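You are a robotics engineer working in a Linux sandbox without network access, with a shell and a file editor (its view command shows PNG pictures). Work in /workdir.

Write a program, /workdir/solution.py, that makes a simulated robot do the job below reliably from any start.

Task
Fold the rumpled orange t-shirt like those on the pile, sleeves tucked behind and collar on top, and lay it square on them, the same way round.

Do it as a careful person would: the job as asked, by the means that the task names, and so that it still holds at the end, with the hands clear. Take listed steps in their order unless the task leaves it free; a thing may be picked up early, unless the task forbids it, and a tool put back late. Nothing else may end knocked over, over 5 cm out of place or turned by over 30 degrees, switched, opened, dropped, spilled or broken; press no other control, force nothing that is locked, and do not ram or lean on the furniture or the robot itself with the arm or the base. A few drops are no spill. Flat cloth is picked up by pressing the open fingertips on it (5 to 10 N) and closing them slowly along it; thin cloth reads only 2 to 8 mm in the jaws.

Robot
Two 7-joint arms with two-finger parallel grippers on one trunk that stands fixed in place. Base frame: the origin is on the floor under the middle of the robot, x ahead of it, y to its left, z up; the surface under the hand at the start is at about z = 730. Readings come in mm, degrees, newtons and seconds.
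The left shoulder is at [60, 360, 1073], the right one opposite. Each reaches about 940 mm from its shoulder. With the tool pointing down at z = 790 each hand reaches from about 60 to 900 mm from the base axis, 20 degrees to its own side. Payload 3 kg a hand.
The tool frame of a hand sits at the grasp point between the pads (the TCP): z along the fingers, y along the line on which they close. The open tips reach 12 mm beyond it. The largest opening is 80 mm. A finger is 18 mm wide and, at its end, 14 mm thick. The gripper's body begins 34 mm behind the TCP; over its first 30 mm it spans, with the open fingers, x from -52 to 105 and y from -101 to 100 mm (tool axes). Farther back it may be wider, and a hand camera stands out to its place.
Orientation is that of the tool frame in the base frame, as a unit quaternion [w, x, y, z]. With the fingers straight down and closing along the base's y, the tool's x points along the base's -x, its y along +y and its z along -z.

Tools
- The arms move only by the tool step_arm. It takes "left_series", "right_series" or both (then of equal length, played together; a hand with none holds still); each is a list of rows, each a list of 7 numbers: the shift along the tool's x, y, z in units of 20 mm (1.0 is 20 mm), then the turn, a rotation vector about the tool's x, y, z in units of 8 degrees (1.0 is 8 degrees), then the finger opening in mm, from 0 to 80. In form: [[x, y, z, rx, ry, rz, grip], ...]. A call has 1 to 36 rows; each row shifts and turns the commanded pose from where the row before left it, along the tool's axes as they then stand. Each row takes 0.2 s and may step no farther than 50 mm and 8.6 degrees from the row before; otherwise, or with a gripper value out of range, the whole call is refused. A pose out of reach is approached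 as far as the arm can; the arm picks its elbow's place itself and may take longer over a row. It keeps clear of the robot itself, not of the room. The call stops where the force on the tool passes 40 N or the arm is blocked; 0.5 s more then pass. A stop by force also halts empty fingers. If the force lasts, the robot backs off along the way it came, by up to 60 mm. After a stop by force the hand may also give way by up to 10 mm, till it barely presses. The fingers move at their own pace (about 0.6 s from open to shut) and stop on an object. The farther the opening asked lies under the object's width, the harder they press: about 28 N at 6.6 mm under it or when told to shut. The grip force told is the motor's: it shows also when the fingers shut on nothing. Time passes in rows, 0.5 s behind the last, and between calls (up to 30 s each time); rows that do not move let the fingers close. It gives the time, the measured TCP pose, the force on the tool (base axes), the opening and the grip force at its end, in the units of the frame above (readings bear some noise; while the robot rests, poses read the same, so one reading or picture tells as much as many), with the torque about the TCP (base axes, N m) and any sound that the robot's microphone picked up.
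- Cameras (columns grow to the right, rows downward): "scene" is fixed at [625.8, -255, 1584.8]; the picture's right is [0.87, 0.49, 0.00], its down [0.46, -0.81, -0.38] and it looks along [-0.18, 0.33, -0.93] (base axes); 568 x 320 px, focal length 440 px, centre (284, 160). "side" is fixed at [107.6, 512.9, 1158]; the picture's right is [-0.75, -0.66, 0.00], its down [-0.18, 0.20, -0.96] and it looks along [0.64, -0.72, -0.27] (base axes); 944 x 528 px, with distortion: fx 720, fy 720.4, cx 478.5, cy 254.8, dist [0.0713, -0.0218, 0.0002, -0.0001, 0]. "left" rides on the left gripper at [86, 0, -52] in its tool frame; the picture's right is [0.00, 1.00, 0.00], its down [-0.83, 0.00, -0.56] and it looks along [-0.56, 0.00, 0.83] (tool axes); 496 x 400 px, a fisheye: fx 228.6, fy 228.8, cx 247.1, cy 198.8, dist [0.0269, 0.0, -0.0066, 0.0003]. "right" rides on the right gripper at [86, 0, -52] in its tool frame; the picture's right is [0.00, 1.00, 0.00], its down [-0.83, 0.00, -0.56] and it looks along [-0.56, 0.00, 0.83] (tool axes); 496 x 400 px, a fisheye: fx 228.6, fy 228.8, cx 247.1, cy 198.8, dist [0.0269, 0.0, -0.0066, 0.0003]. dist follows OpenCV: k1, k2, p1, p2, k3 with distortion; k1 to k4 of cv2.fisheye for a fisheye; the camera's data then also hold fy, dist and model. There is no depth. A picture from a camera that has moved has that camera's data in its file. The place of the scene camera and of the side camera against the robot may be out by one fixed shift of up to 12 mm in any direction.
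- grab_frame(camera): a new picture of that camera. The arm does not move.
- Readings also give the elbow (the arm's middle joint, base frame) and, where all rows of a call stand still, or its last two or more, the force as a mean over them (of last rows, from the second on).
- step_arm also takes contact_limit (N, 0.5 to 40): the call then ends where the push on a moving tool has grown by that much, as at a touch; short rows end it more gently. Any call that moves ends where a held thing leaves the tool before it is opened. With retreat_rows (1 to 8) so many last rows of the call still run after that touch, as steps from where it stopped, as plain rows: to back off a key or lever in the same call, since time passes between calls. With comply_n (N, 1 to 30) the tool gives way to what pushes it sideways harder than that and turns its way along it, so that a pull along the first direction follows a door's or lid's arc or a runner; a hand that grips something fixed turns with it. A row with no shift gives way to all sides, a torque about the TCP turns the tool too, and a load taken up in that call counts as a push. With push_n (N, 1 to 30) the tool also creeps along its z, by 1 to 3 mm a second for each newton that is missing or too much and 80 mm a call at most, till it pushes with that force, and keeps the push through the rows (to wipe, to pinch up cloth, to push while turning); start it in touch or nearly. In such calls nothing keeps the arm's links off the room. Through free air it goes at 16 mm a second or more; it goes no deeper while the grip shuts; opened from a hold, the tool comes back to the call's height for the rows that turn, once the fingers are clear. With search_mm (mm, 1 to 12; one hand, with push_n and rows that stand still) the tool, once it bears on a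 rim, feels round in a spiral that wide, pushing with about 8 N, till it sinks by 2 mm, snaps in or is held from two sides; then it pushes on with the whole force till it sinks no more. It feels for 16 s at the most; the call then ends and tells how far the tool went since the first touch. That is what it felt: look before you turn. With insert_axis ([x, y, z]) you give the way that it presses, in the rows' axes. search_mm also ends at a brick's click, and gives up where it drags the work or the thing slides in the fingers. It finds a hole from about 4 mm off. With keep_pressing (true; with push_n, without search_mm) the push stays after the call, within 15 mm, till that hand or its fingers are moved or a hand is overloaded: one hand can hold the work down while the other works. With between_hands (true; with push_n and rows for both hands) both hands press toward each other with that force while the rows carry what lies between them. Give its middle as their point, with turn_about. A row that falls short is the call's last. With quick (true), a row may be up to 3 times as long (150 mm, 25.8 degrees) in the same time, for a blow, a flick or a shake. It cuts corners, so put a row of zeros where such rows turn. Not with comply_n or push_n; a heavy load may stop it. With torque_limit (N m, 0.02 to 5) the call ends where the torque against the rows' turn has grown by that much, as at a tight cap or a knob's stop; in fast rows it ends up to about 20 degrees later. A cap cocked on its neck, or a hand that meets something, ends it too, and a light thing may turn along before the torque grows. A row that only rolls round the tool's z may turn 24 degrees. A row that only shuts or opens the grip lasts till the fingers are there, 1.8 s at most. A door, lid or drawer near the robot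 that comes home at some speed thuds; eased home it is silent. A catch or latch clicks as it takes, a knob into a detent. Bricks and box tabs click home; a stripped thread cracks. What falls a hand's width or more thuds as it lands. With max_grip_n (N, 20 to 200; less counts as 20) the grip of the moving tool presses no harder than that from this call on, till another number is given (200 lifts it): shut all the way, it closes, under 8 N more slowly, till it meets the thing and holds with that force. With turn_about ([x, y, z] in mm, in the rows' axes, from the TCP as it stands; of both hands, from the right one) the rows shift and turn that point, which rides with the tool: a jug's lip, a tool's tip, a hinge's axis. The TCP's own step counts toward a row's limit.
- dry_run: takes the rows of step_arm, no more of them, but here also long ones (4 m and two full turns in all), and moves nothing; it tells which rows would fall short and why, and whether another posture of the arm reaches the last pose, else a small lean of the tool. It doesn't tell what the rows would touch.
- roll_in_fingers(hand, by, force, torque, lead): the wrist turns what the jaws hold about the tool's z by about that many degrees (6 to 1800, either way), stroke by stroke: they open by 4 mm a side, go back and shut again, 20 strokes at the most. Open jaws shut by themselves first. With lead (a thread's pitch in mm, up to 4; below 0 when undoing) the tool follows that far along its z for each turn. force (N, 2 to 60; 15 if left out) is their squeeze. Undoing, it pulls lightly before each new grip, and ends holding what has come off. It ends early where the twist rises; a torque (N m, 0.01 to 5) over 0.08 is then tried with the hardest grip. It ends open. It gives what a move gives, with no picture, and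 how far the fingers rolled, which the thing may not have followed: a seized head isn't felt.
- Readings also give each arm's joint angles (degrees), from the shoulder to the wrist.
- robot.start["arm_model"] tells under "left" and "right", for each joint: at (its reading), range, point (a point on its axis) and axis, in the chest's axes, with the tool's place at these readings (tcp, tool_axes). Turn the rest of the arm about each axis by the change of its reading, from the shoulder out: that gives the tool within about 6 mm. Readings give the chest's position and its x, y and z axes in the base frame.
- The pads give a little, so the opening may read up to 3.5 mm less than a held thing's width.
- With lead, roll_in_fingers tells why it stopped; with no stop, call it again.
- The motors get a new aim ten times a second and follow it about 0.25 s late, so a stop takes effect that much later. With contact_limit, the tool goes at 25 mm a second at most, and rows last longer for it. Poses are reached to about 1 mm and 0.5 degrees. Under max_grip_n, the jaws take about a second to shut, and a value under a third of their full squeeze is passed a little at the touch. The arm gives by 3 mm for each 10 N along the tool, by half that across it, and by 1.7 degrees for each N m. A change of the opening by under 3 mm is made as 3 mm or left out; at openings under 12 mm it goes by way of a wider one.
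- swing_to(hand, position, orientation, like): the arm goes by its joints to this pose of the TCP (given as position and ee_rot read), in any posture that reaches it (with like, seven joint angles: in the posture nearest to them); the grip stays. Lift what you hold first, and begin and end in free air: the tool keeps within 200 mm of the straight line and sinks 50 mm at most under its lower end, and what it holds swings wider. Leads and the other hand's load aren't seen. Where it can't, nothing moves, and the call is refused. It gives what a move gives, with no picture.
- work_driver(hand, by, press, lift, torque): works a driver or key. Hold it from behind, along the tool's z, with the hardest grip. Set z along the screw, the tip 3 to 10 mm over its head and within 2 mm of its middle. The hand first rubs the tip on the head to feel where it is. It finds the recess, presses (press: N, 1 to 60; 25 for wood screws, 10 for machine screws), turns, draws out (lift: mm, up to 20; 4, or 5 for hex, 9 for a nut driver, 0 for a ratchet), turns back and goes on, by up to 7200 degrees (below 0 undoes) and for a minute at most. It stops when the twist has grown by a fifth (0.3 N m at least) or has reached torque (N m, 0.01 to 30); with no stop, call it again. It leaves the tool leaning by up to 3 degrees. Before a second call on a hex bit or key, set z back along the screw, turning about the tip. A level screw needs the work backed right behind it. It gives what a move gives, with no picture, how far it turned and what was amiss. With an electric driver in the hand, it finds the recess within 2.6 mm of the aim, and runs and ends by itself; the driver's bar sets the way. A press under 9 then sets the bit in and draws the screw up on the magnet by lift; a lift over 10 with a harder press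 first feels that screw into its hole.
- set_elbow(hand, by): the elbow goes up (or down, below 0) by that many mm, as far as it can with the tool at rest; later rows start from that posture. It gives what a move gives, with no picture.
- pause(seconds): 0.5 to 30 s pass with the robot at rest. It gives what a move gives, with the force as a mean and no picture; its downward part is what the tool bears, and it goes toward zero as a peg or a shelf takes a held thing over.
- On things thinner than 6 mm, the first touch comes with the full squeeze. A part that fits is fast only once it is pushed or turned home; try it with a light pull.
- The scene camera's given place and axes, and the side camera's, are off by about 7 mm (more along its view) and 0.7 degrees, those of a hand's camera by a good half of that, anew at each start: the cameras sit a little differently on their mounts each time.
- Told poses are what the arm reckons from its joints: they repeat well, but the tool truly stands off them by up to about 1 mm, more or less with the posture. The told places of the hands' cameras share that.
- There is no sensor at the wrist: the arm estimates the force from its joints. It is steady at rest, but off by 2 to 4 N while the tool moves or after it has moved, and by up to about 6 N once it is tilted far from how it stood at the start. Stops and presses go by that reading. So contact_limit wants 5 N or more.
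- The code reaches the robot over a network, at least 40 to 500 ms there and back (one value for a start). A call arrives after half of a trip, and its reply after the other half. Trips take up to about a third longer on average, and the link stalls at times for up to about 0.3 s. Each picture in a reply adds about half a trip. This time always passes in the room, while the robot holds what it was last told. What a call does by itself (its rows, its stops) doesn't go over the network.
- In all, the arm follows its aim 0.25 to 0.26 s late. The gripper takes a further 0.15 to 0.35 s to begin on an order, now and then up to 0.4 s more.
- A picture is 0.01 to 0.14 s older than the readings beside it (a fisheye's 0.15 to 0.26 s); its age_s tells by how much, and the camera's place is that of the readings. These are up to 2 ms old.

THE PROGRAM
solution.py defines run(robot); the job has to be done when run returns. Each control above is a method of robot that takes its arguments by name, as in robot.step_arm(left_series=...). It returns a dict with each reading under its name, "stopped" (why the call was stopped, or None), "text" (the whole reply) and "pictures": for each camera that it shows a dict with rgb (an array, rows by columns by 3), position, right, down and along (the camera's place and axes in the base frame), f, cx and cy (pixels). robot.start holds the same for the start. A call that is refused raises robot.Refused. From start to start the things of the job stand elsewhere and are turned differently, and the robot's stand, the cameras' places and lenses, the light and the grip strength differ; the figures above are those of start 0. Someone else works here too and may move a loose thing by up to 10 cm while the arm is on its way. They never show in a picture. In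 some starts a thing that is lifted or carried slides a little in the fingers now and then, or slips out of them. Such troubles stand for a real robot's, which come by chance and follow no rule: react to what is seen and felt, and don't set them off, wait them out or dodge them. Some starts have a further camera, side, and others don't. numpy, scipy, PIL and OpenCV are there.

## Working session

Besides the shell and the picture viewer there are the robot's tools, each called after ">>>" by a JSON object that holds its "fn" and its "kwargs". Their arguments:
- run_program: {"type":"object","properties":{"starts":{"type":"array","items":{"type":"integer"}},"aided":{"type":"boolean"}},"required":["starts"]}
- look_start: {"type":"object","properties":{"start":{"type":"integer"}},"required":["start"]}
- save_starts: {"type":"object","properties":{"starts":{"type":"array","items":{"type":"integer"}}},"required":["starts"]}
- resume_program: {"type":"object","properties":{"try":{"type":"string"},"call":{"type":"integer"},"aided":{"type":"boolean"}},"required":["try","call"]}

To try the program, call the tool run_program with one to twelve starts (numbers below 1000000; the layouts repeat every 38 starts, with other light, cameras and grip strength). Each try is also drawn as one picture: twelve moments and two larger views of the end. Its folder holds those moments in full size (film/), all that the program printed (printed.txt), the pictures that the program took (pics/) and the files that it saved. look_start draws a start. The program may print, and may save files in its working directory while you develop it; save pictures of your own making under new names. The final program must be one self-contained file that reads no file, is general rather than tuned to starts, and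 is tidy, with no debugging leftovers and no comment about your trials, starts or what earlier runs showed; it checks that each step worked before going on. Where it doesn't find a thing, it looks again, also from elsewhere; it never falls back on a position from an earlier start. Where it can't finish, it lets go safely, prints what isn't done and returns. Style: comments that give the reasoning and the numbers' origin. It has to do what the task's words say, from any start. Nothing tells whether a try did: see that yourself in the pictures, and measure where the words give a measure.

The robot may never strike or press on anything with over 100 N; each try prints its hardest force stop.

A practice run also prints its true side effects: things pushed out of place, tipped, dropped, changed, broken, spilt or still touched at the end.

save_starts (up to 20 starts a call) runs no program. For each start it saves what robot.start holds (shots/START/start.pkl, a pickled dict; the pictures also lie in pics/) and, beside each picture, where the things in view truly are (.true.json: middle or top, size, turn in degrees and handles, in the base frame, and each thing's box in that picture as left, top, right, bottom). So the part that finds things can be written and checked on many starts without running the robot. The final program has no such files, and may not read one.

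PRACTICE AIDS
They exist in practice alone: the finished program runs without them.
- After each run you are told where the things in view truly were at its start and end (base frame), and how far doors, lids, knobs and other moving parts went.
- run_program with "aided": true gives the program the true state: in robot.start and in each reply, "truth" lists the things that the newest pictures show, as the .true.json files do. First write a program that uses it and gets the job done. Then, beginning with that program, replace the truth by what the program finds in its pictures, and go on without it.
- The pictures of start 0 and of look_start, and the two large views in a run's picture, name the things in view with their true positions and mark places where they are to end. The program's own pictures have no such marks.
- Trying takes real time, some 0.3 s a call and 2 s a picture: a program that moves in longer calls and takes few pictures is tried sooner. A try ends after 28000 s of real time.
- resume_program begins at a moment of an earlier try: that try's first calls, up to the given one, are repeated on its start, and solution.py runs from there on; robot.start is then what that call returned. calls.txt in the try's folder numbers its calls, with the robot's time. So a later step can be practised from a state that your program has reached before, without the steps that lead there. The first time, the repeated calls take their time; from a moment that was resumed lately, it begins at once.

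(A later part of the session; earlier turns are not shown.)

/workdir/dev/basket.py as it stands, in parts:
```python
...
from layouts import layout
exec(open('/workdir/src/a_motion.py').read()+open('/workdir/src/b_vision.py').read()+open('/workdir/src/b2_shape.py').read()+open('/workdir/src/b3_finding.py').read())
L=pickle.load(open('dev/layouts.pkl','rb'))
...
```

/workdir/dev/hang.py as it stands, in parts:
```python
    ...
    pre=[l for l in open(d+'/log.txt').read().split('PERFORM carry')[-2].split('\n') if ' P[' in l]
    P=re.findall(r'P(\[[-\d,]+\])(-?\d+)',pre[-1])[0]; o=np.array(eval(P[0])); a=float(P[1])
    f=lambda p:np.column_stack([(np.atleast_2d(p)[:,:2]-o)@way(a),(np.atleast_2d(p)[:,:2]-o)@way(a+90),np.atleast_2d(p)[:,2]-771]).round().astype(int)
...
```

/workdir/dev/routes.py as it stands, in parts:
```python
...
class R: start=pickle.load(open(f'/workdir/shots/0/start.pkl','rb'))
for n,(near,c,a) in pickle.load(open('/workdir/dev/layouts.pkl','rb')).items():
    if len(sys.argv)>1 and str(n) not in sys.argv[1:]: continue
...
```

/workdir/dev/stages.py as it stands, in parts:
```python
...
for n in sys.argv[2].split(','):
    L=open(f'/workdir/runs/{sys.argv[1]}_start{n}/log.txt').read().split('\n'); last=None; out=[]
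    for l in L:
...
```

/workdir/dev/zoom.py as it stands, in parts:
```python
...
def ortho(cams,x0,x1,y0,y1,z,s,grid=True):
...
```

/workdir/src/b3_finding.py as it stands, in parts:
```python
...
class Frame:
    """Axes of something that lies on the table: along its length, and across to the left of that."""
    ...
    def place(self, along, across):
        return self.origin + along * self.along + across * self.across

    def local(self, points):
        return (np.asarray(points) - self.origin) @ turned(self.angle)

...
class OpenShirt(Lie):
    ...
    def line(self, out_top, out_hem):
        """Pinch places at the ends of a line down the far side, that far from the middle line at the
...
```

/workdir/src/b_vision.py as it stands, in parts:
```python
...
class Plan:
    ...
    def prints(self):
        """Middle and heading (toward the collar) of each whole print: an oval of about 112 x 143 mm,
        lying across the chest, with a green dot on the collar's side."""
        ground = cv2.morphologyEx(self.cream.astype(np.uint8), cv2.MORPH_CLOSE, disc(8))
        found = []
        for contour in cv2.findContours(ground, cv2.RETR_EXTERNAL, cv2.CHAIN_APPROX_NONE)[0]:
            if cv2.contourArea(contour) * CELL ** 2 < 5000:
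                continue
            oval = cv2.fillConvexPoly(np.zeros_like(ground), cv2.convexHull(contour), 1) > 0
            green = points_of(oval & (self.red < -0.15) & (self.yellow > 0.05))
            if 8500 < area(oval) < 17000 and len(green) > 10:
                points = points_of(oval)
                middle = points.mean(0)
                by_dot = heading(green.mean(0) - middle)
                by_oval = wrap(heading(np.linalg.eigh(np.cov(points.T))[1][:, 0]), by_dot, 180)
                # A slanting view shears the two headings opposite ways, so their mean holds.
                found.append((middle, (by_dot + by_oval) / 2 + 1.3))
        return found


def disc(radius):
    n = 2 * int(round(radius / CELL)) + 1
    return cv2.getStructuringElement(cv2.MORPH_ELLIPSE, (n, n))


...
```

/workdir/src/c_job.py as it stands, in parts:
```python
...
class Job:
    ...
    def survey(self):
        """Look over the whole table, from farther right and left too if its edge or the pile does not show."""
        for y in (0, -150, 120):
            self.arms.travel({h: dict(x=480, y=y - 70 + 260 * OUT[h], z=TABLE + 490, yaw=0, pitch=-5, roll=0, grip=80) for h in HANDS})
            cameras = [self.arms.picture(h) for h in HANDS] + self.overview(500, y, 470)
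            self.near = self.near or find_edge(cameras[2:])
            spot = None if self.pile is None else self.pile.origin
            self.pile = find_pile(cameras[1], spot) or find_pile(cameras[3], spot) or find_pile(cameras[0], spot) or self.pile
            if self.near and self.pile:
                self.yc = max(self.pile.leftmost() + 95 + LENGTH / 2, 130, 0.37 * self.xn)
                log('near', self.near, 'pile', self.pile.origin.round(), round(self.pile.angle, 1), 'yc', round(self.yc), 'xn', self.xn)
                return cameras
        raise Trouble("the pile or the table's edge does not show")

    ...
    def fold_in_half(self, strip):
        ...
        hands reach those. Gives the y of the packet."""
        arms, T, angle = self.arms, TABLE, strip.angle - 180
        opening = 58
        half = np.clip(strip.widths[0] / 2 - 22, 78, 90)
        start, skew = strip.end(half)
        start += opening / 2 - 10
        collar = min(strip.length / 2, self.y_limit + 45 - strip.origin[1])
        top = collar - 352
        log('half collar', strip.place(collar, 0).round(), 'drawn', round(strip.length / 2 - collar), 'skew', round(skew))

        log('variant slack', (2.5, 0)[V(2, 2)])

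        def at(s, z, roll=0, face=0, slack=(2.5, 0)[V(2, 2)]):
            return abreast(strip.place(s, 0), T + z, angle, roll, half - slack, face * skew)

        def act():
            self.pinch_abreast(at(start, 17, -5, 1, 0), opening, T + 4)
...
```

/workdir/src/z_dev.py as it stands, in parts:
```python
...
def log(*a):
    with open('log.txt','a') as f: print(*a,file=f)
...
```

```bash
cd /workdir; for s in 30 5 25; do echo "== $s"; awk '/^pile/{p=$0} /^variant carry/{c=1; print p} c{print} /^stack/{exit}' runs/026_start$s/log.txt | grep -v -E 'dry|swin|PERFORM|abreast|pic scene' | sed 's/ corners=[^ ]*//; s/ q\[[^]]*\]//g' | cut -c1-230; done; python3 dev/sides.py 026 'carry_side' 4
```

```text
== 30
pile [ 655. -241.] -2.5
variant carry 48 free 203 skew -9 taut 4
#103 [2006s t=240.4] step 13  | l [614,239,950] F[0,0,2] w47.9 | r [439,8,950] F[0,-1,-1] w47.5 
#107 [2015s t=244.8] step 4  | l [614,129,830] F[-1,1,1] w47.9 | r [438,118,830] F[-1,0,0] w47.5 
#108 [2016s t=246.0] step 2  | l [614,129,799] F[1,1,1] w47.9 | r [439,118,798] F[0,0,0] w47.5 
#109 [2035s t=248.0] step 6  | l [614,130,756] F[2,1,2] w47.9 | r [439,117,755] F[0,0,0] w47.5 
#110 [2077s t=250.3] step 4 {'push_n': 7.0} | l [612,129,754] F[1,1,6] w6.3 | r [441,119,751] F[-2,0,5] w6.6 
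pinched {'left': 6.3, 'right': 6.6}
#111 [2198s t=258.4] step 36  | l [784,-155,1016] F[-1,-2,0] w5.6 | r [776,-338,1015] F[0,1,0] w6.3 
#112 pic side top_z=1029 own_corners=[[772,-135,797],[769,-285,798],[771,-220,852],[777,-168,879]] lies_open=08 neck=[790,-235,787] P[661,-244]-1 P[658,-253]-4
#114 [2270s t=263.5] step 18  | l [557,-147,805] F[0,0,0] w5.6 | r [532,-328,806] F[1,1,0] w6.3 
#115 [2297s t=265.4] step 1  | l [558,-146,803] F[-1,1,-1] w60.4 | r [532,-328,804] F[0,0,0] w59.4 
#116 [2320s t=267.4] step 6  | l [498,-143,811] F[0,0,0] w60.4 | r [474,-324,811] F[0,0,0] w59.4 
#117 [2327s t=269.4] step 6  | l [497,6,950] F[1,0,-2] w60.4 | r [471,-324,949] F[0,0,-1] w59.4 
#118 [2334s t=272.9] step 14  | l [431,560,1133] F[0,1,1] w60.4 
#119 [2337s t=274.9] step 6  | r [655,-261,1070] F[0,1,1] w79.9 
#120 pic right top_z=809 own_corners=[[733,-135,745],[713,-295,788],[686,-222,777],[668,-164,780]] lies_open=0.31 neck=[747,-247,773] P[661,-244]-1 P[658,-253]-4
stack along -154 103 across -114 115 print [([-6.0, -9.0], -10.1)]
== 5
pile [ 616. -306.] 5.4
variant carry 48 free 200 skew -2 taut 4
#109 [2164s t=229.6] step 14  | l [610,227,950] F[0,1,0] w47.5 | r [438,15,949] F[1,0,3] w47.8 
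#113 [2173s t=233.6] step 4  | l [612,118,830] F[2,1,-2] w47.5 | r [438,125,829] F[1,-2,2] w47.8 
#114 [2175s t=234.7] step 2  | l [612,117,799] F[0,0,0] w47.5 | r [437,125,798] F[0,-1,2] w47.8 
#115 [2192s t=236.5] step 6  | l [612,118,757] F[0,1,2] w47.6 | r [439,126,755] F[-2,0,2] w47.8 
#116 [2238s t=239.2] step 4 {'push_n': 7.0} | l [610,118,753] F[1,0,8] w8.5 | r [439,126,751] F[-2,-2,7] w7.5 
pinched {'left': 8.5, 'right': 7.5}
#117 [2371s t=247.4] step 36  | l [730,-202,1014] F[3,-1,-2] w7.4 | r [749,-383,1014] F[1,1,3] w6.6 
#118 [2382s t=248.2] step 1  | l [731,-203,1016] F[2,-1,-2] w7.4 | r [748,-385,1016] F[0,0,3] w6.6 
#119 pic side top_z=1031 own_corners=[[703,-201,812],[725,-363,796],[742,-262,857],[720,-199,904]] lies_open=09 neck=[745,-287,787] P[613,-311]6 P[615,-315]3
#121 [2462s t=252.9] step 18  | l [503,-226,806] F[2,-1,1] w7.4 | r [516,-406,804] F[1,2,2] w6.8 
#122 [2485s t=254.4] step 1  | l [503,-225,802] F[2,0,0] w60.5 | r [516,-406,804] F[0,1,1] w60.1 
#123 [2508s t=256.4] step 6  | l [443,-231,812] F[2,0,0] w60.5 | r [456,-413,811] F[0,-1,0] w60.1 
#124 [2520s t=258.2] step 6  | l [445,-81,950] F[0,0,-1] w60.5 | r [456,-412,949] F[2,1,3] w60.1 
#125 [2526s t=262.0] step 15  | l [427,558,1132] F[1,1,0] w60.5 
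#126 [2530s t=264.0] step 5  | r [617,-325,1071] F[3,0,2] w80.0 
#127 pic right top_z=809 own_corners=[[655,-190,762],[701,-380,782],[648,-272,789],[599,-201,774]] lies_open=0.31 neck=[713,-290,773] P[613,-311]6 P[615,-315]3
stack along -135 105 across -120 116 print [([11.0, -20.0], 0.8)]
== 25
pile [ 503. -291.] -25.6
variant carry 48 free 196 skew 11 taut 4
#111 [2351s t=248.0] step 12  | l [493,136,950] F[0,0,2] w47.9 | r [319,-96,950] F[1,1,2] w47.9 
#115 [2359s t=253.2] step 4  | l [494,25,830] F[0,1,0] w47.9 | r [319,13,829] F[0,0,2] w47.9 
#116 [2361s t=254.2] step 2  | l [493,25,799] F[0,0,1] w47.9 | r [319,13,799] F[-1,2,2] w47.9 
#117 [2376s t=255.9] step 6  | l [494,26,757] F[0,0,2] w47.9 | r [318,14,754] F[-1,-1,2] w47.9 
#118 [2432s t=259.1] step 4 {'push_n': 7.0} | l [491,26,751] F[-1,2,8] w8.7 | r [319,14,750] F[0,-1,6] w7.0 
pinched {'left': 8.7, 'right': 7.0}
#119 [2545s t=266.6] step 34  | l [653,-262,1011] F[-1,1,2] w7.8 | r [576,-428,1010] F[1,2,1] w7.0 
#120 pic side top_z=1025 own_corners=[[631,-262,814],[575,-392,799],[634,-318,873],[647,-266,890]] lies_open=09 neck=[613,-360,781] P[499,-291]-25 P[495,-293]-28
#122 [2623s t=271.0] step 18  | l [440,-161,805] F[-1,0,3] w8.1 | r [380,-332,805] F[2,1,2] w7.0 
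#123 [2647s t=272.6] step 1  | l [439,-159,803] F[1,2,2] w60.2 | r [381,-333,804] F[0,0,0] w59.9 
#124 [2667s t=274.4] step 6  | l [385,-134,811] F[-1,0,2] w60.2 | r [326,-308,811] F[0,1,0] w59.9 
#125 [2678s t=276.4] step 6  | l [387,16,950] F[-1,0,1] w60.2 | r [327,-308,950] F[0,0,-1] w59.9 
#126 [2682s t=279.7] step 13  | l [433,560,1128] F[-1,1,0] w60.2 
#127 [2685s t=281.5] step 6  | r [503,-311,1070] F[-1,0,1] w79.8 
#128 pic right top_z=807 own_corners=[[576,-222,785],[559,-377,773],[540,-258,789],[535,-196,781]] lies_open=0.31 neck=[600,-322,773] P[499,-291]-25 P[495,-293]-28
stack along -146 113 across -108 126 print [([12.0, -20.0], 3.5)]
```

View /workdir/view/a.jpg

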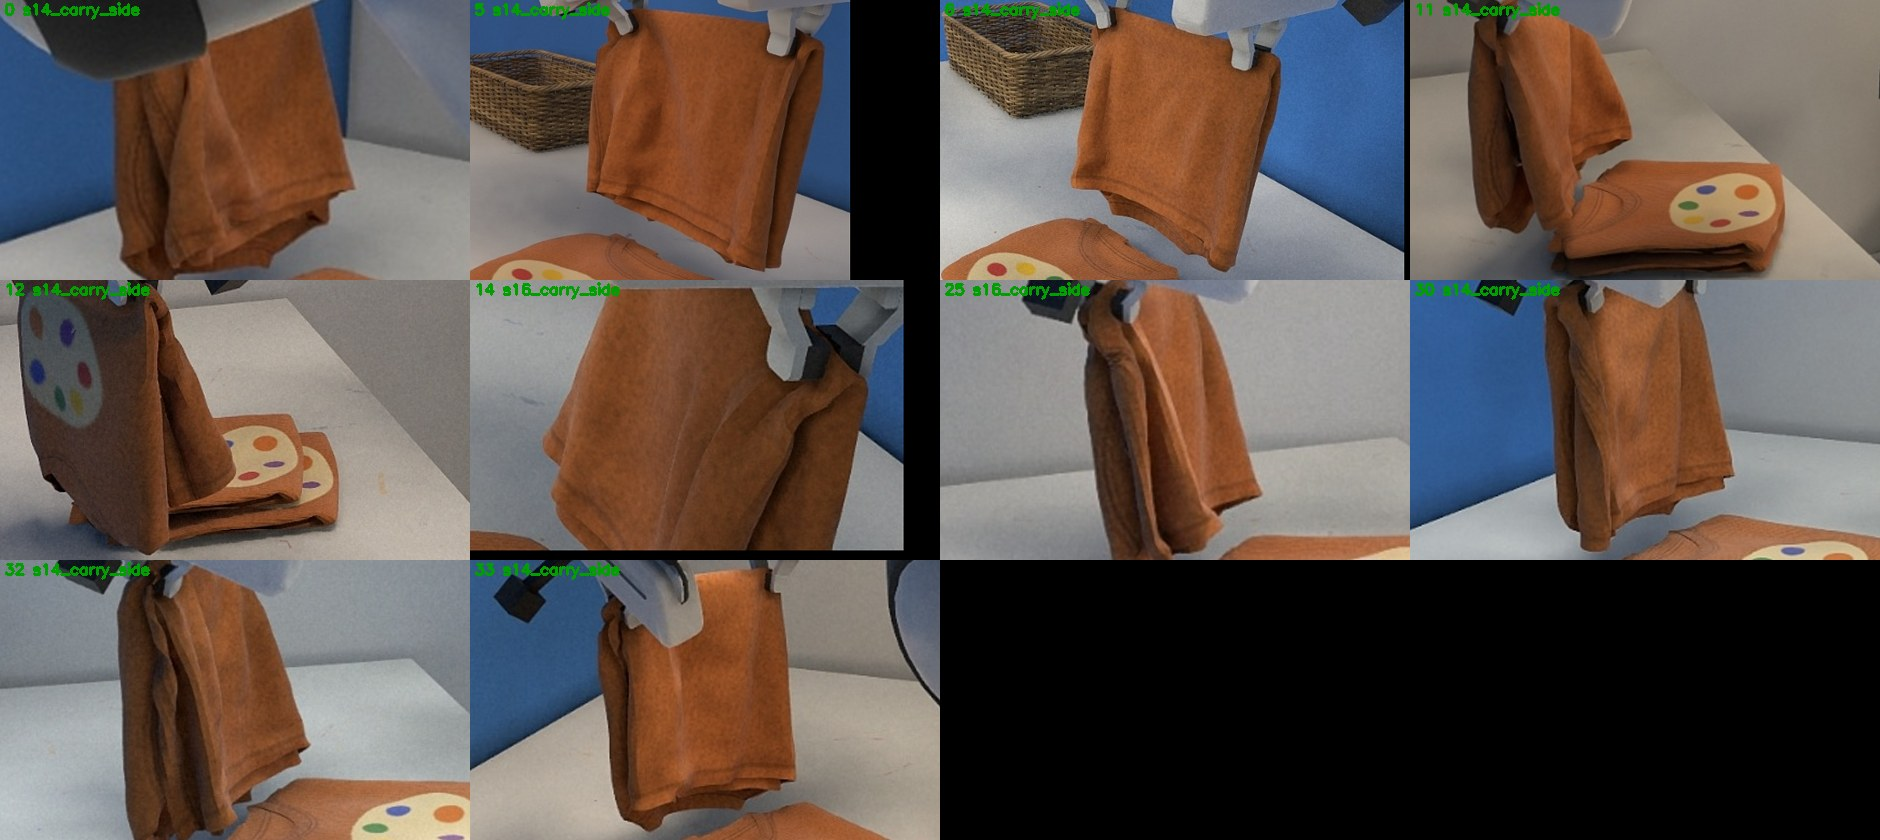

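```bash
cd /workdir; grep -l 'left the tool' runs/*/log.txt | tr '\n' ' '; echo; grep -h 'TROUBLE.*left the tool' runs/0[12]*/log.txt | sed 's/; the comm.*one//' | cut -c1-200; echo; grep -h '^lie.*True$' runs/02[0-6]_start*/log.txt | grep -o 'span \[.*\]' | tr -d '[].' | awk '{a[NR]=$2;b[NR]=$3;c[NR]=$4} END{n=asort(a);asort(b);asort(c); for(k=1;k<=n;k++) if(k<=6||k>n-4||k==int(n/2)) print k,a[k],b[k],c[k]}' 2>/dev/null || python3 - <<'E'
import glob,re,numpy as np
S=[]
for f in glob.glob('/workdir/runs/02[0-6]_start*/log.txt'):
    L=[l for l in open(f) if l.startswith(('lie','far left'))]
    for a,b in zip(L,L[1:]):
        if b.startswith('far') and a.startswith('lie'): S.append([float(x) for x in re.search(r'span \[(.*)\]',a).group(1).split()]+[float(a.split()[1])])
S=np.sort(np.array(S),0); print(len(S)); print(S[:6],S[len(S)//2],S[-4:])
E
grep -h '^folded' runs/026_start*/log.txt | cut -d']' -f2,3 | awk '$3<300' | uniq | head -30; python3 dev/sheet.py 026 0,5,6,11,12,14,22,25,30,32,33 'd(10|12)_packet' 8 150 0.78
```

```text
runs/008_start0/log.txt runs/020_start38/log.txt runs/026_start19/log.txt 
TROUBLE a move fell short: stopped in row 16 (right hand): the held thing left the tool ['run', 'work', 'open_up', 'hang_and_lay', 'move', '_play']

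1 84 75 75
2 84 81 77
3 88 82 78
4 89 82 81
5 90 83 82
6 90 84 83
35 101 97 98
68 117 108 119
69 118 111 119
70 120 112 120
71 125 117 120
 86.4 length 254 widths [207, 218, 213, 214, 215, 216, 215] widest 111 print [
 86.3 length 253 widths [208, 215, 213, 213, 215, 216, 215] widest 111 print [
 90.4 length 231 widths [221, 223, 221, 219, 219, 223, 221] widest 113 print [
 92.3 length 244 widths [225, 221, 221, 219, 219, 219, 222] widest 113 print [
 92.2 length 244 widths [226, 219, 221, 219, 217, 219, 221] widest 112 print [
 95.0 length 242 widths [215, 210, 212, 210, 212, 211, 214] widest 108 print [
 95.5 length 240 widths [214, 211, 212, 210, 212, 212, 214] widest 109 print [
 89.8 length 243 widths [193, 221, 223, 225, 221, 219, 219] widest 118 print [
 89.4 length 246 widths [187, 221, 221, 223, 223, 219, 219] widest 118 print [
 100.8 length 245 widths [220, 230, 230, 227, 222, 214, 216] widest 118 print [
 101.2 length 245 widths [222, 230, 230, 226, 222, 214, 216] widest 118 print [
 88.0 length 248 widths [217, 223, 227, 229, 233, 235, 235] widest 119 print [
 88.1 length 248 widths [213, 223, 227, 229, 232, 235, 233] widest 119 print [
 92.3 length 234 widths [231, 227, 225, 221, 219, 221, 221] widest 116 print [
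 92.0 length 234 widths [232, 229, 225, 221, 219, 220, 219] widest 116 print [
 92.8 length 238 widths [216, 219, 217, 217, 219, 219, 223] widest 114 print [
 92.6 length 238 widths [214, 222, 217, 219, 219, 221, 225] widest 114 print [
 86.3 length 246 widths [224, 229, 231, 229, 230, 227, 221] widest 118 print [
 86.2 length 246 widths [221, 227, 232, 229, 230, 227, 226] widest 118 print [
 91.3 length 250 widths [225, 223, 225, 227, 229, 229, 233] widest 117 print [
 91.2 length 250 widths [225, 223, 225, 227, 227, 231, 233] widest 118 print [
```

View /workdir/view/a.jpg

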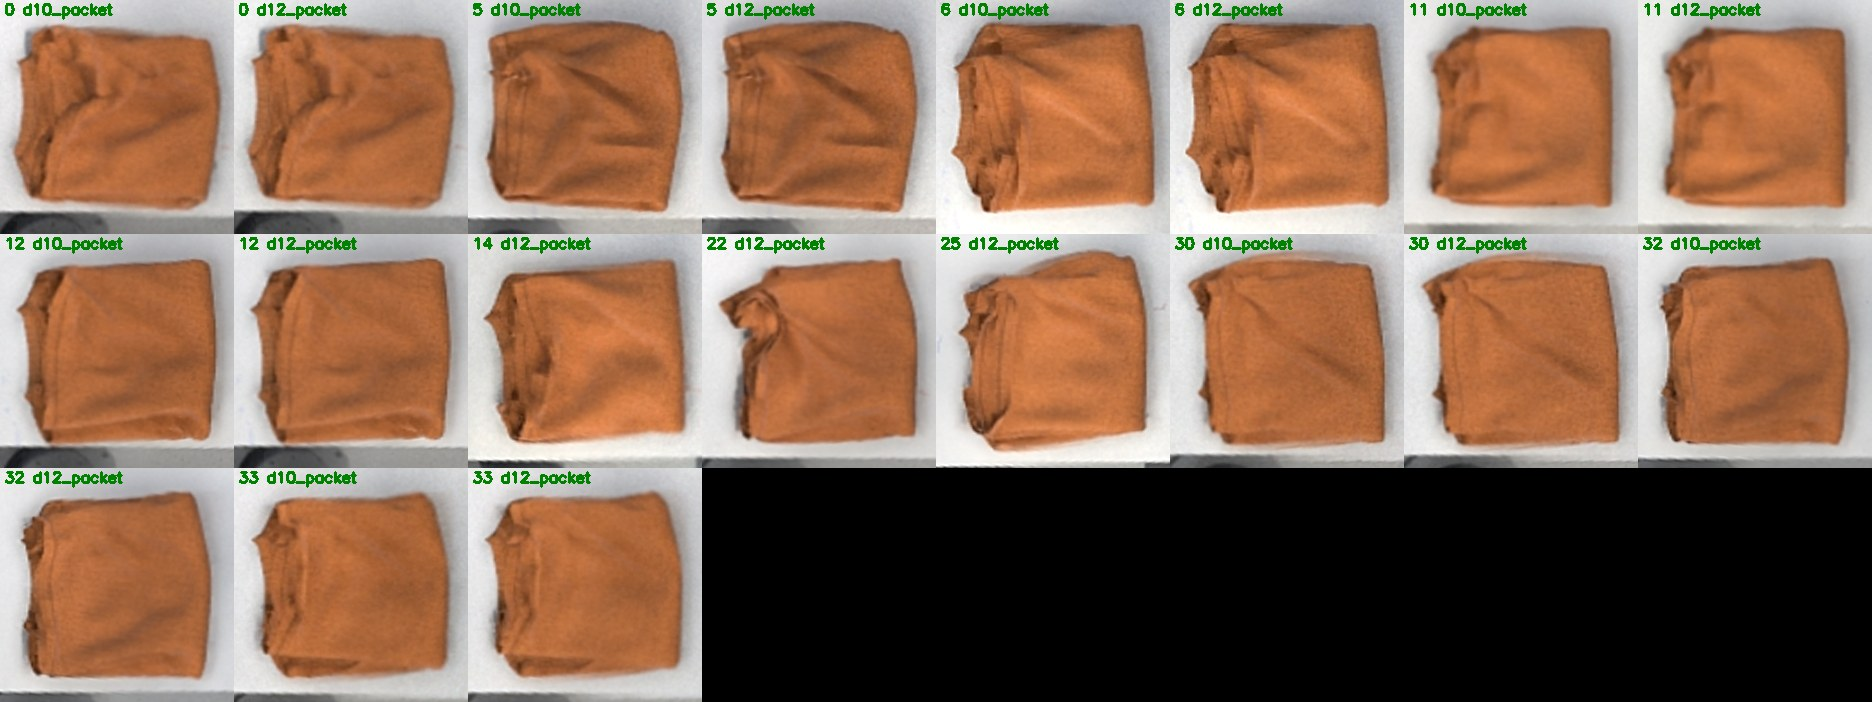

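```bash
cd /workdir; cat > dev/mid.py <<'E'
import sys,glob,re,pickle,cv2,numpy as np
sys.path.insert(0,'/workdir/dev')
from zoom import *
exec(open('/workdir/src/b2_shape.py').read()+open('/workdir/src/b3_finding.py').read())
ims=[]
for n in sys.argv[2].split(','):
    d=f'/workdir/runs/{sys.argv[1]}_start{n}/'; L=open(d+'log.txt').read().split('\n')
    s=[l for l in L if l.startswith('folded')][0]; m=re.match(r'folded \[\s*([-\d.]+)\s+([-\d.]+)\s*\] ([\d.]+)',s); f=Frame([float(m[1]),float(m[2])],float(m[3]))
    h=[l for l in L if l.startswith('half collar')][0]; m=re.match(r'half collar \[\s*([-\d.]+)\s+([-\d.]+)',h); c=np.array([float(m[1]),float(m[2])])
    print(n,s[7:90],h[12:])
    for tag in ('strip','hem','packet'):
        cams=pickle.load(open(sorted(glob.glob(d+f'd*_{tag}.pkl'))[0],'rb')); o=c-[0,110]; half=170; sc=0.9
        im=np.ascontiguousarray(ortho(cams,o[0]-half,o[0]+half,o[1]-half,o[1]+half,738,sc,False))
        px=lambda p:(int((o[1]+half-p[1])*sc),int((o[0]+half-p[0])*sc))
        for t in (-107,0,107): cv2.line(im,px(f.place(-300,t)),px(f.place(300,t)),(255,0,0),1)
        cv2.putText(im,n+' '+tag,(4,14),0,0.5,(0,130,0),2); ims.append(im[:305,:305])
while len(ims)%6: ims.append(ims[0]*0)
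cv2.imwrite('/workdir/view/a.jpg',np.vstack([np.hstack(ims[i:i+6]) for i in range(0,len(ims),6)]),[1,88])
E
python3 dev/mid.py 026 5,25,30,6,0,33,11,12
```

```text
5 [529. 139.] 88.1 length 474 widths [203, 217, 211, 211, 213, 213, 212] widest 112 p [535. 343.] drawn 33 skew 2
25 [386. 218.] 93.5 length 467 widths [199, 204, 205, 213, 215, 216, 213] widest 109 p [384. 249.] drawn 202 skew 1
30 [523. 140.] 89.1 length 471 widths [201, 209, 211, 207, 207, 215, 213] widest 111 p [527. 341.] drawn 34 skew 0
6 [345. 120.] 90.8 length 486 widths [207, 205, 209, 217, 217, 215, 219] widest 111 p [343. 217.] drawn 146 skew -1
0 [475. 112.] 90.1 length 483 widths [219, 225, 221, 213, 209, 211, 213] widest 115 p [475. 308.] drawn 46 skew 6
33 [538. 144.] 88.4 length 475 widths [205, 205, 209, 217, 216, 215, 221] widest 113 p [543. 344.] drawn 37 skew -2
11 [629. 183.] 89.7 length 466 widths [201, 209, 215, 215, 215, 217, 215] widest 113 p [631. 376.] drawn 39 skew 2
12 [472. 125.] 90.5 length 480 widths [203, 207, 211, 215, 215, 213, 213] widest 108 p [470. 306.] drawn 59 skew 0
```

View /workdir/view/a.jpg

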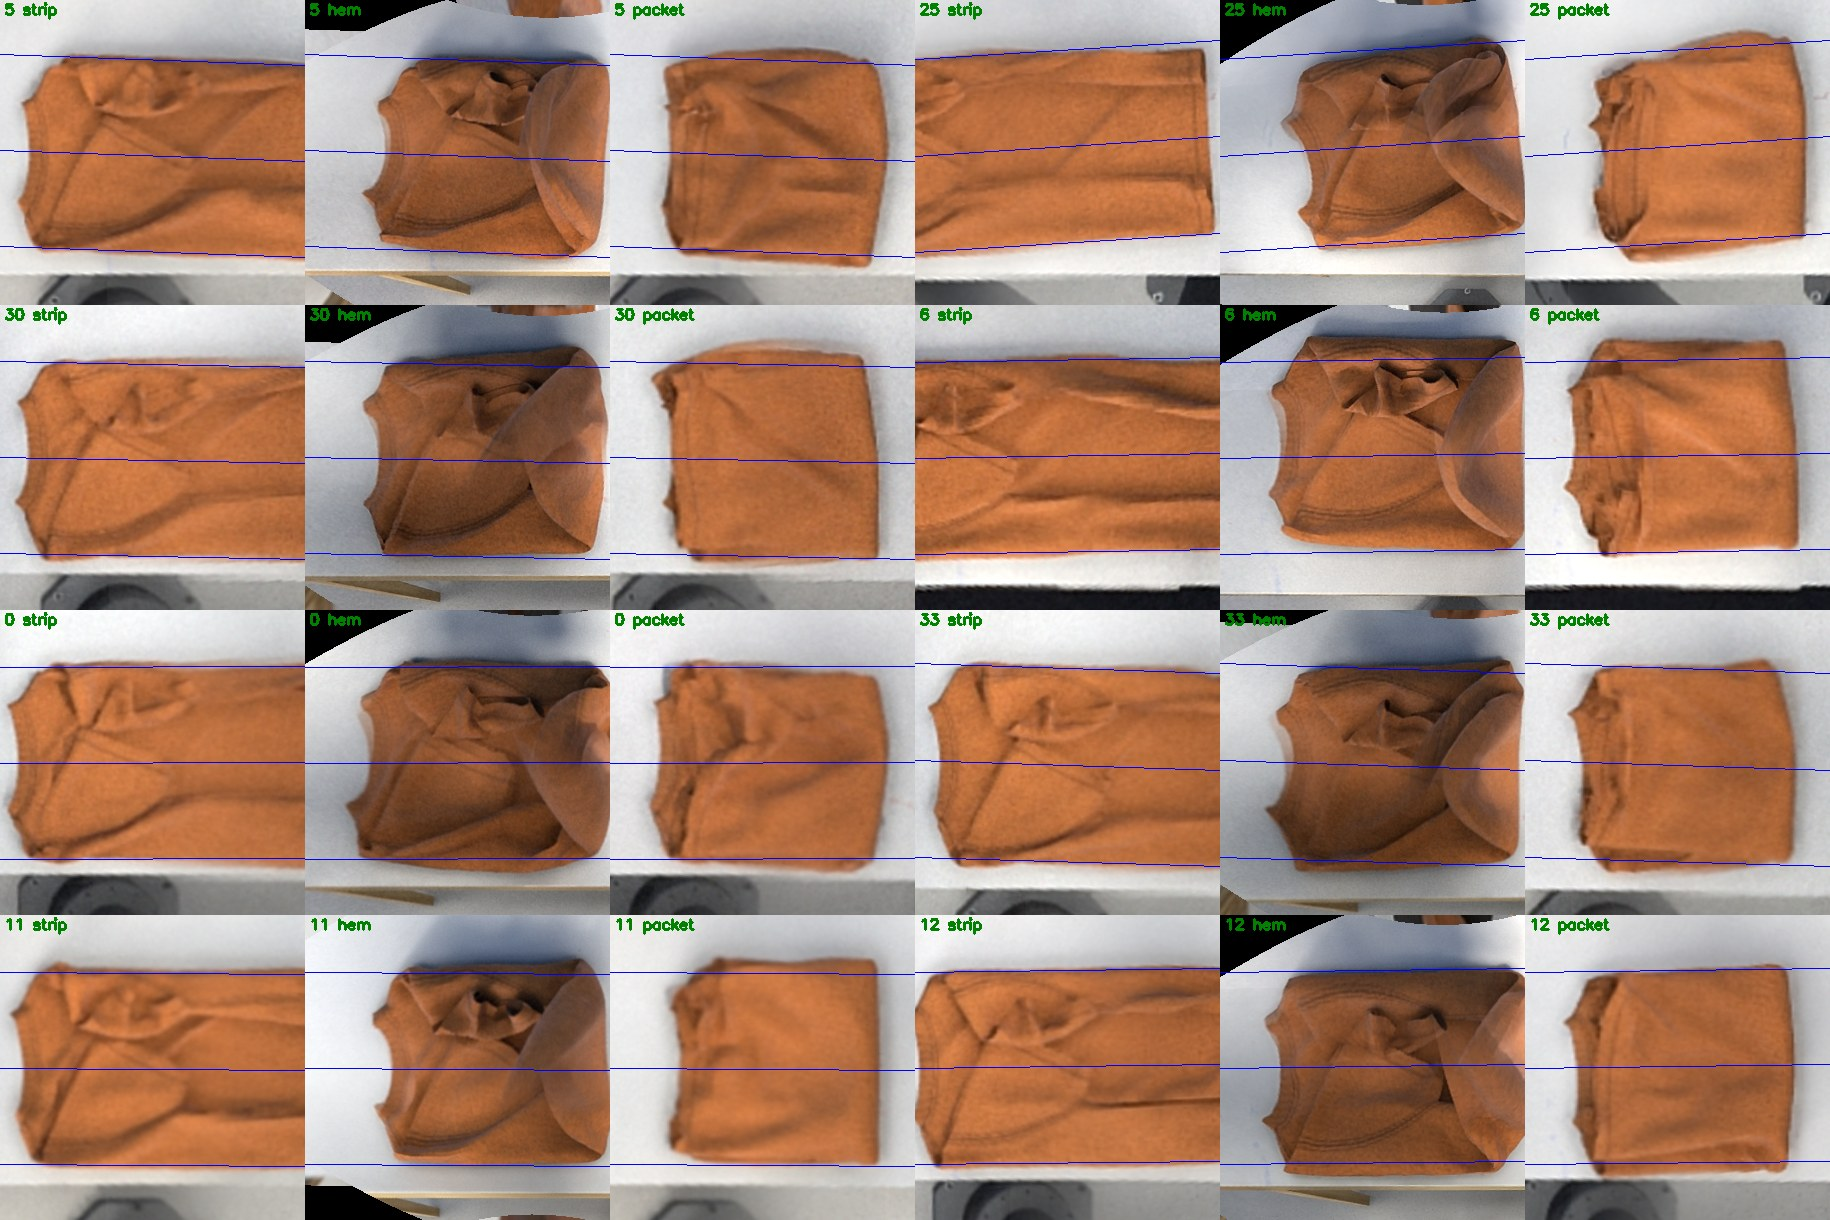

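```bash
cd /workdir; for f in 010 014 015 016 017 018 019 021; do echo "== $f"; grep -A2 -E '^    def (fold|tuck|turn|flip|carry|lay|hang|stack|place|put)' dev/c_job_$f.py | grep -E 'def |"""' | cut -c1-190; done
```

```text
== 010
    def place(self, along, across):
    def hang_and_lay(self, span, top, right={}, rise=0.0, tilt=0.0):
    def turn_over(self, lie):
    def carry(self, frame):
== 014
    def place(self, along, across):
    def stack_outline(self, picture, spot):
    def hang_and_lay(self, span, top, right={}, rise=0.0, tilt=0.0):
    def turn_over(self, lie):
    def carry(self, frame):
== 015
    def place(self, along, across):
    def stack_outline(self, picture, spot):
    def hang_and_lay(self, span, top, right={}, rise=0.0, tilt=0.0):
    def turn_over(self, lie):
    def carry(self, frame):
== 016
    def place(self, along, across):
    def stack_outline(self, picture, spot):
    def hang_and_lay(self, span, top, right={}, rise=0.0, tilt=0.0):
    def turn_over(self, lie):
    def fold_sides(self, lie):
        """Hang the shirt by the line of its far fold and lay it down in a zigzag: the near side face down,
        then the middle back over it, face up, with the far side trailing under."""
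    def carry(self, frame, strip):
        """Lift the strip by its middle, so that it hangs folded in two, and lay that on the pile with
        the hem's half leading: it comes to lie under the collar's."""
== 017
    def place(self, along, across):
    def stack_outline(self, picture, spot):
    def hang_and_lay(self, span, top, left={}, rise=0.0, tilt=0.0):
    def turn_over(self, lie):
    def fold_sides(self, lie):
        """Hang the shirt by the line of its far fold and lay it down in a zigzag: the near side face down,
        then the middle back over it, face up, with the far side trailing under."""
    def carry(self, frame, strip):
        """Lift the strip by its middle, so that it hangs folded in two, and lay that on the pile with
        the hem's half leading: it comes to lie under the collar's."""
== 018
    def stack_outline(self, spot):
        """The pile by its outline alone, as a shirt on it hides its print."""
    def hang_and_lay(self, span, top, corner=False):
        """Hang the shirt by one side and lay it down toward the robot. The hands are span apart, the right
        one that far below the collar. With corner, the left one holds the hem's very corner."""
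    def turn_over(self, line, top):
        """Hanging by its far side, the shirt drops its pleats; it comes down on its other face."""
    def fold_sides(self, shirt):
        """Hang the shirt by the line of its far fold and lay it down in a zigzag: the near side face down,
        then the middle back over it, face up, with the far side trailing under. Gives the strip's y."""
    def carry(self, strip):
        """Lift the strip by its middle, so that it hangs folded in two, and lay that on the pile with
        the hem's half leading: it comes to lie under the collar's."""
== 019
    def stack_outline(self, spot):
        """The pile by its outline alone, as a shirt on it hides its print."""
    def hang_and_lay(self, span, top, corner=False):
        """Hang the shirt by one side and lay it down toward the robot. The hands are span apart, the left
        one that far below the collar. With corner, the right one holds the hem's very corner."""
    def turn_over(self, line, top):
        """Hanging by its far side, the shirt drops its pleats. It comes down on its other face, with
        what lay beyond the pinches folded on top."""
    def fold_near_side(self):
        """Turn the shirt over till it lies smooth and face down, its near side folded onto its back."""
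    def fold_far_side(self, shirt):
        """Take the far sleeve and hem corner, and mirror them in a line alongside the near fold."""
    def fold_in_half(self, strip):
        """Bring the shoulders over onto the hem. On the way the strip is drawn to the left as far as
        the pile will need room, or the left hand's reach demands. Gives the y of the packet."""
    def carry(self, packet):
        """Take all layers at the shoulders, so that the packet hangs with its fold lowest. The fold
        comes down at the pile's near edge, and the hands go on to its collar."""
== 021
    def stack_outline(self, spot):
        """The pile by its outline alone, as a shirt on it hides its print."""
    def lay_diagonal(self, tail, shirt, span):
        """The right hand takes the tail too, both lay the shirt down toward the robot, and the left
        one lets go to look at it."""
    def hang_and_lay(self, span, top, corner=False):
        """Hang the shirt by one side and lay it down toward the robot. The hands are span apart, the left
        one that far below the collar. With corner, the right one holds the hem's very corner."""
    def turn_over(self, line, top):
        """Hanging by its far side, the shirt drops its pleats. It comes down on its other face, with
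        what lay beyond the pinches folded on top."""
    def fold_near_side(self):
        """Turn the shirt over till it lies smooth and face down, its near side folded onto its back."""
    def fold_far_side(self, shirt):
        """Take the far sleeve and hem corner, and mirror them in a line alongside the near fold."""
    def fold_in_half(self, strip):
        """Bring the shoulders over onto the hem. On the way the strip is drawn to the left as far as
        the pile will need room, or the hands' reach demands. Gives the y of the packet."""
    def carry(self, packet):
        """Take all layers at the shoulders, so that the packet hangs with its fold lowest. The fold
        comes down at the pile's near edge, and the hands go on to its collar."""
```

```bash
cd /workdir; cat > dev/t12.py <<'E'
import sys,glob,pickle,json,re,numpy as np,cv2
sys.path.insert(0,'/workdir/dev')
src=''.join(open(f'/workdir/src/{f}.py').read() for f in ('a_motion','b_vision','b2_shape','b3_finding'))
def load(close):
    g={'log':lambda *a:None}; exec(src.replace('cv2.MORPH_CLOSE, disc(8))',f'cv2.MORPH_CLOSE, disc({close}))'),g); return g
G={c:load(c) for c in (8,2)}
def cam(f):
    j=json.load(open(f[:-4]+'.json')); j=j.get('camera',j) if isinstance(j.get('camera'),dict) else j
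    c={k:np.array(v) if isinstance(v,list) else v for k,v in j.items()}; c['rgb']=cv2.imread(f)[:,:,::-1]; return c
print(json.load(open('runs/026_start12/pics/126_right.json')))
for f in ['runs/026_start12/pics/126_right.png','runs/026_start22/pics/150_right.png','runs/026_start22/pics/159_right.png']:
    for c,g in G.items():
        p=g['find_pile'](cam(f)); print(f,c,p and (p.origin.round(),round(p.angle,1)))
err={8:[],2:[]}
for d in sorted(glob.glob('runs/02[0-36]_start*')):
    t=re.findall(r'P(\[[-\d,]+\])(-?\d+)',open(d+'/log.txt').read())
    fs=glob.glob(d+'/d01_heap.pkl')
    if not t or not fs: continue
    cams=pickle.load(open(fs[0],'rb'))
    for k in (1,3):
        for c,g in G.items():
            p=g['find_pile'](cams[k]); err[c].append([*(p.local(eval(t[0][0]))),p.angle-float(t[0][1])] if p else [np.nan]*3)
for c in err:
    e=np.array(err[c])
    for k in (0,1): print(c,k,'missed',np.isnan(e[k::2,0]).sum(),'of',len(e)//2,np.nanmedian(e[k::2],0).round(1),np.nanstd(e[k::2],0).round(1),np.nanmax(abs(e[k::2]),0).round(1))
E
python3 dev/t12.py
```

```text
{'position': [581.3, -369.8, 1147.9], 'right': [-1.0, 0.0034, -0.0057], 'down': [0.0018, 0.9677, 0.2521], 'along': [0.0064, 0.252, -0.9677], 'f': 228.6, 'cx': 247.1, 'cy': 198.8, 'fy': 228.8, 'dist': [0.0269, 0.0, -0.0066, 0.0003], 'model': 'fisheye', 'age_s': 0.163}
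runs/026_start12/pics/126_right.png 8 (array([ 601., -267.]), 30.2)
runs/026_start12/pics/126_right.png 2 (array([ 615., -309.]), -10.4)
runs/026_start22/pics/150_right.png 8 (array([ 718., -235.]), -26.9)
runs/026_start22/pics/150_right.png 2 (array([ 723., -238.]), -27.5)
runs/026_start22/pics/159_right.png 8 (array([ 715., -208.]), -14.6)
runs/026_start22/pics/159_right.png 2 (array([ 716., -226.]), -29.4)
8 0 missed 1 of 57 [-1.9  1.4 -0.3] [4.1 4.8 2.3] [ 9.4 12.1  8.3]
8 1 missed 10 of 57 [-4.1  0.8 -0.3] [4.7 6.3 6.1] [16.8 34.9 41.4]
2 0 missed 1 of 57 [-1.6 -2.7  8.3] [4.2 5.5 4.4] [10.3 17.2 12.7]
2 1 missed 10 of 57 [-3.9 -2.5  7. ] [ 5.6 10.3 10.9] [20.2 43.7 49.9]
```

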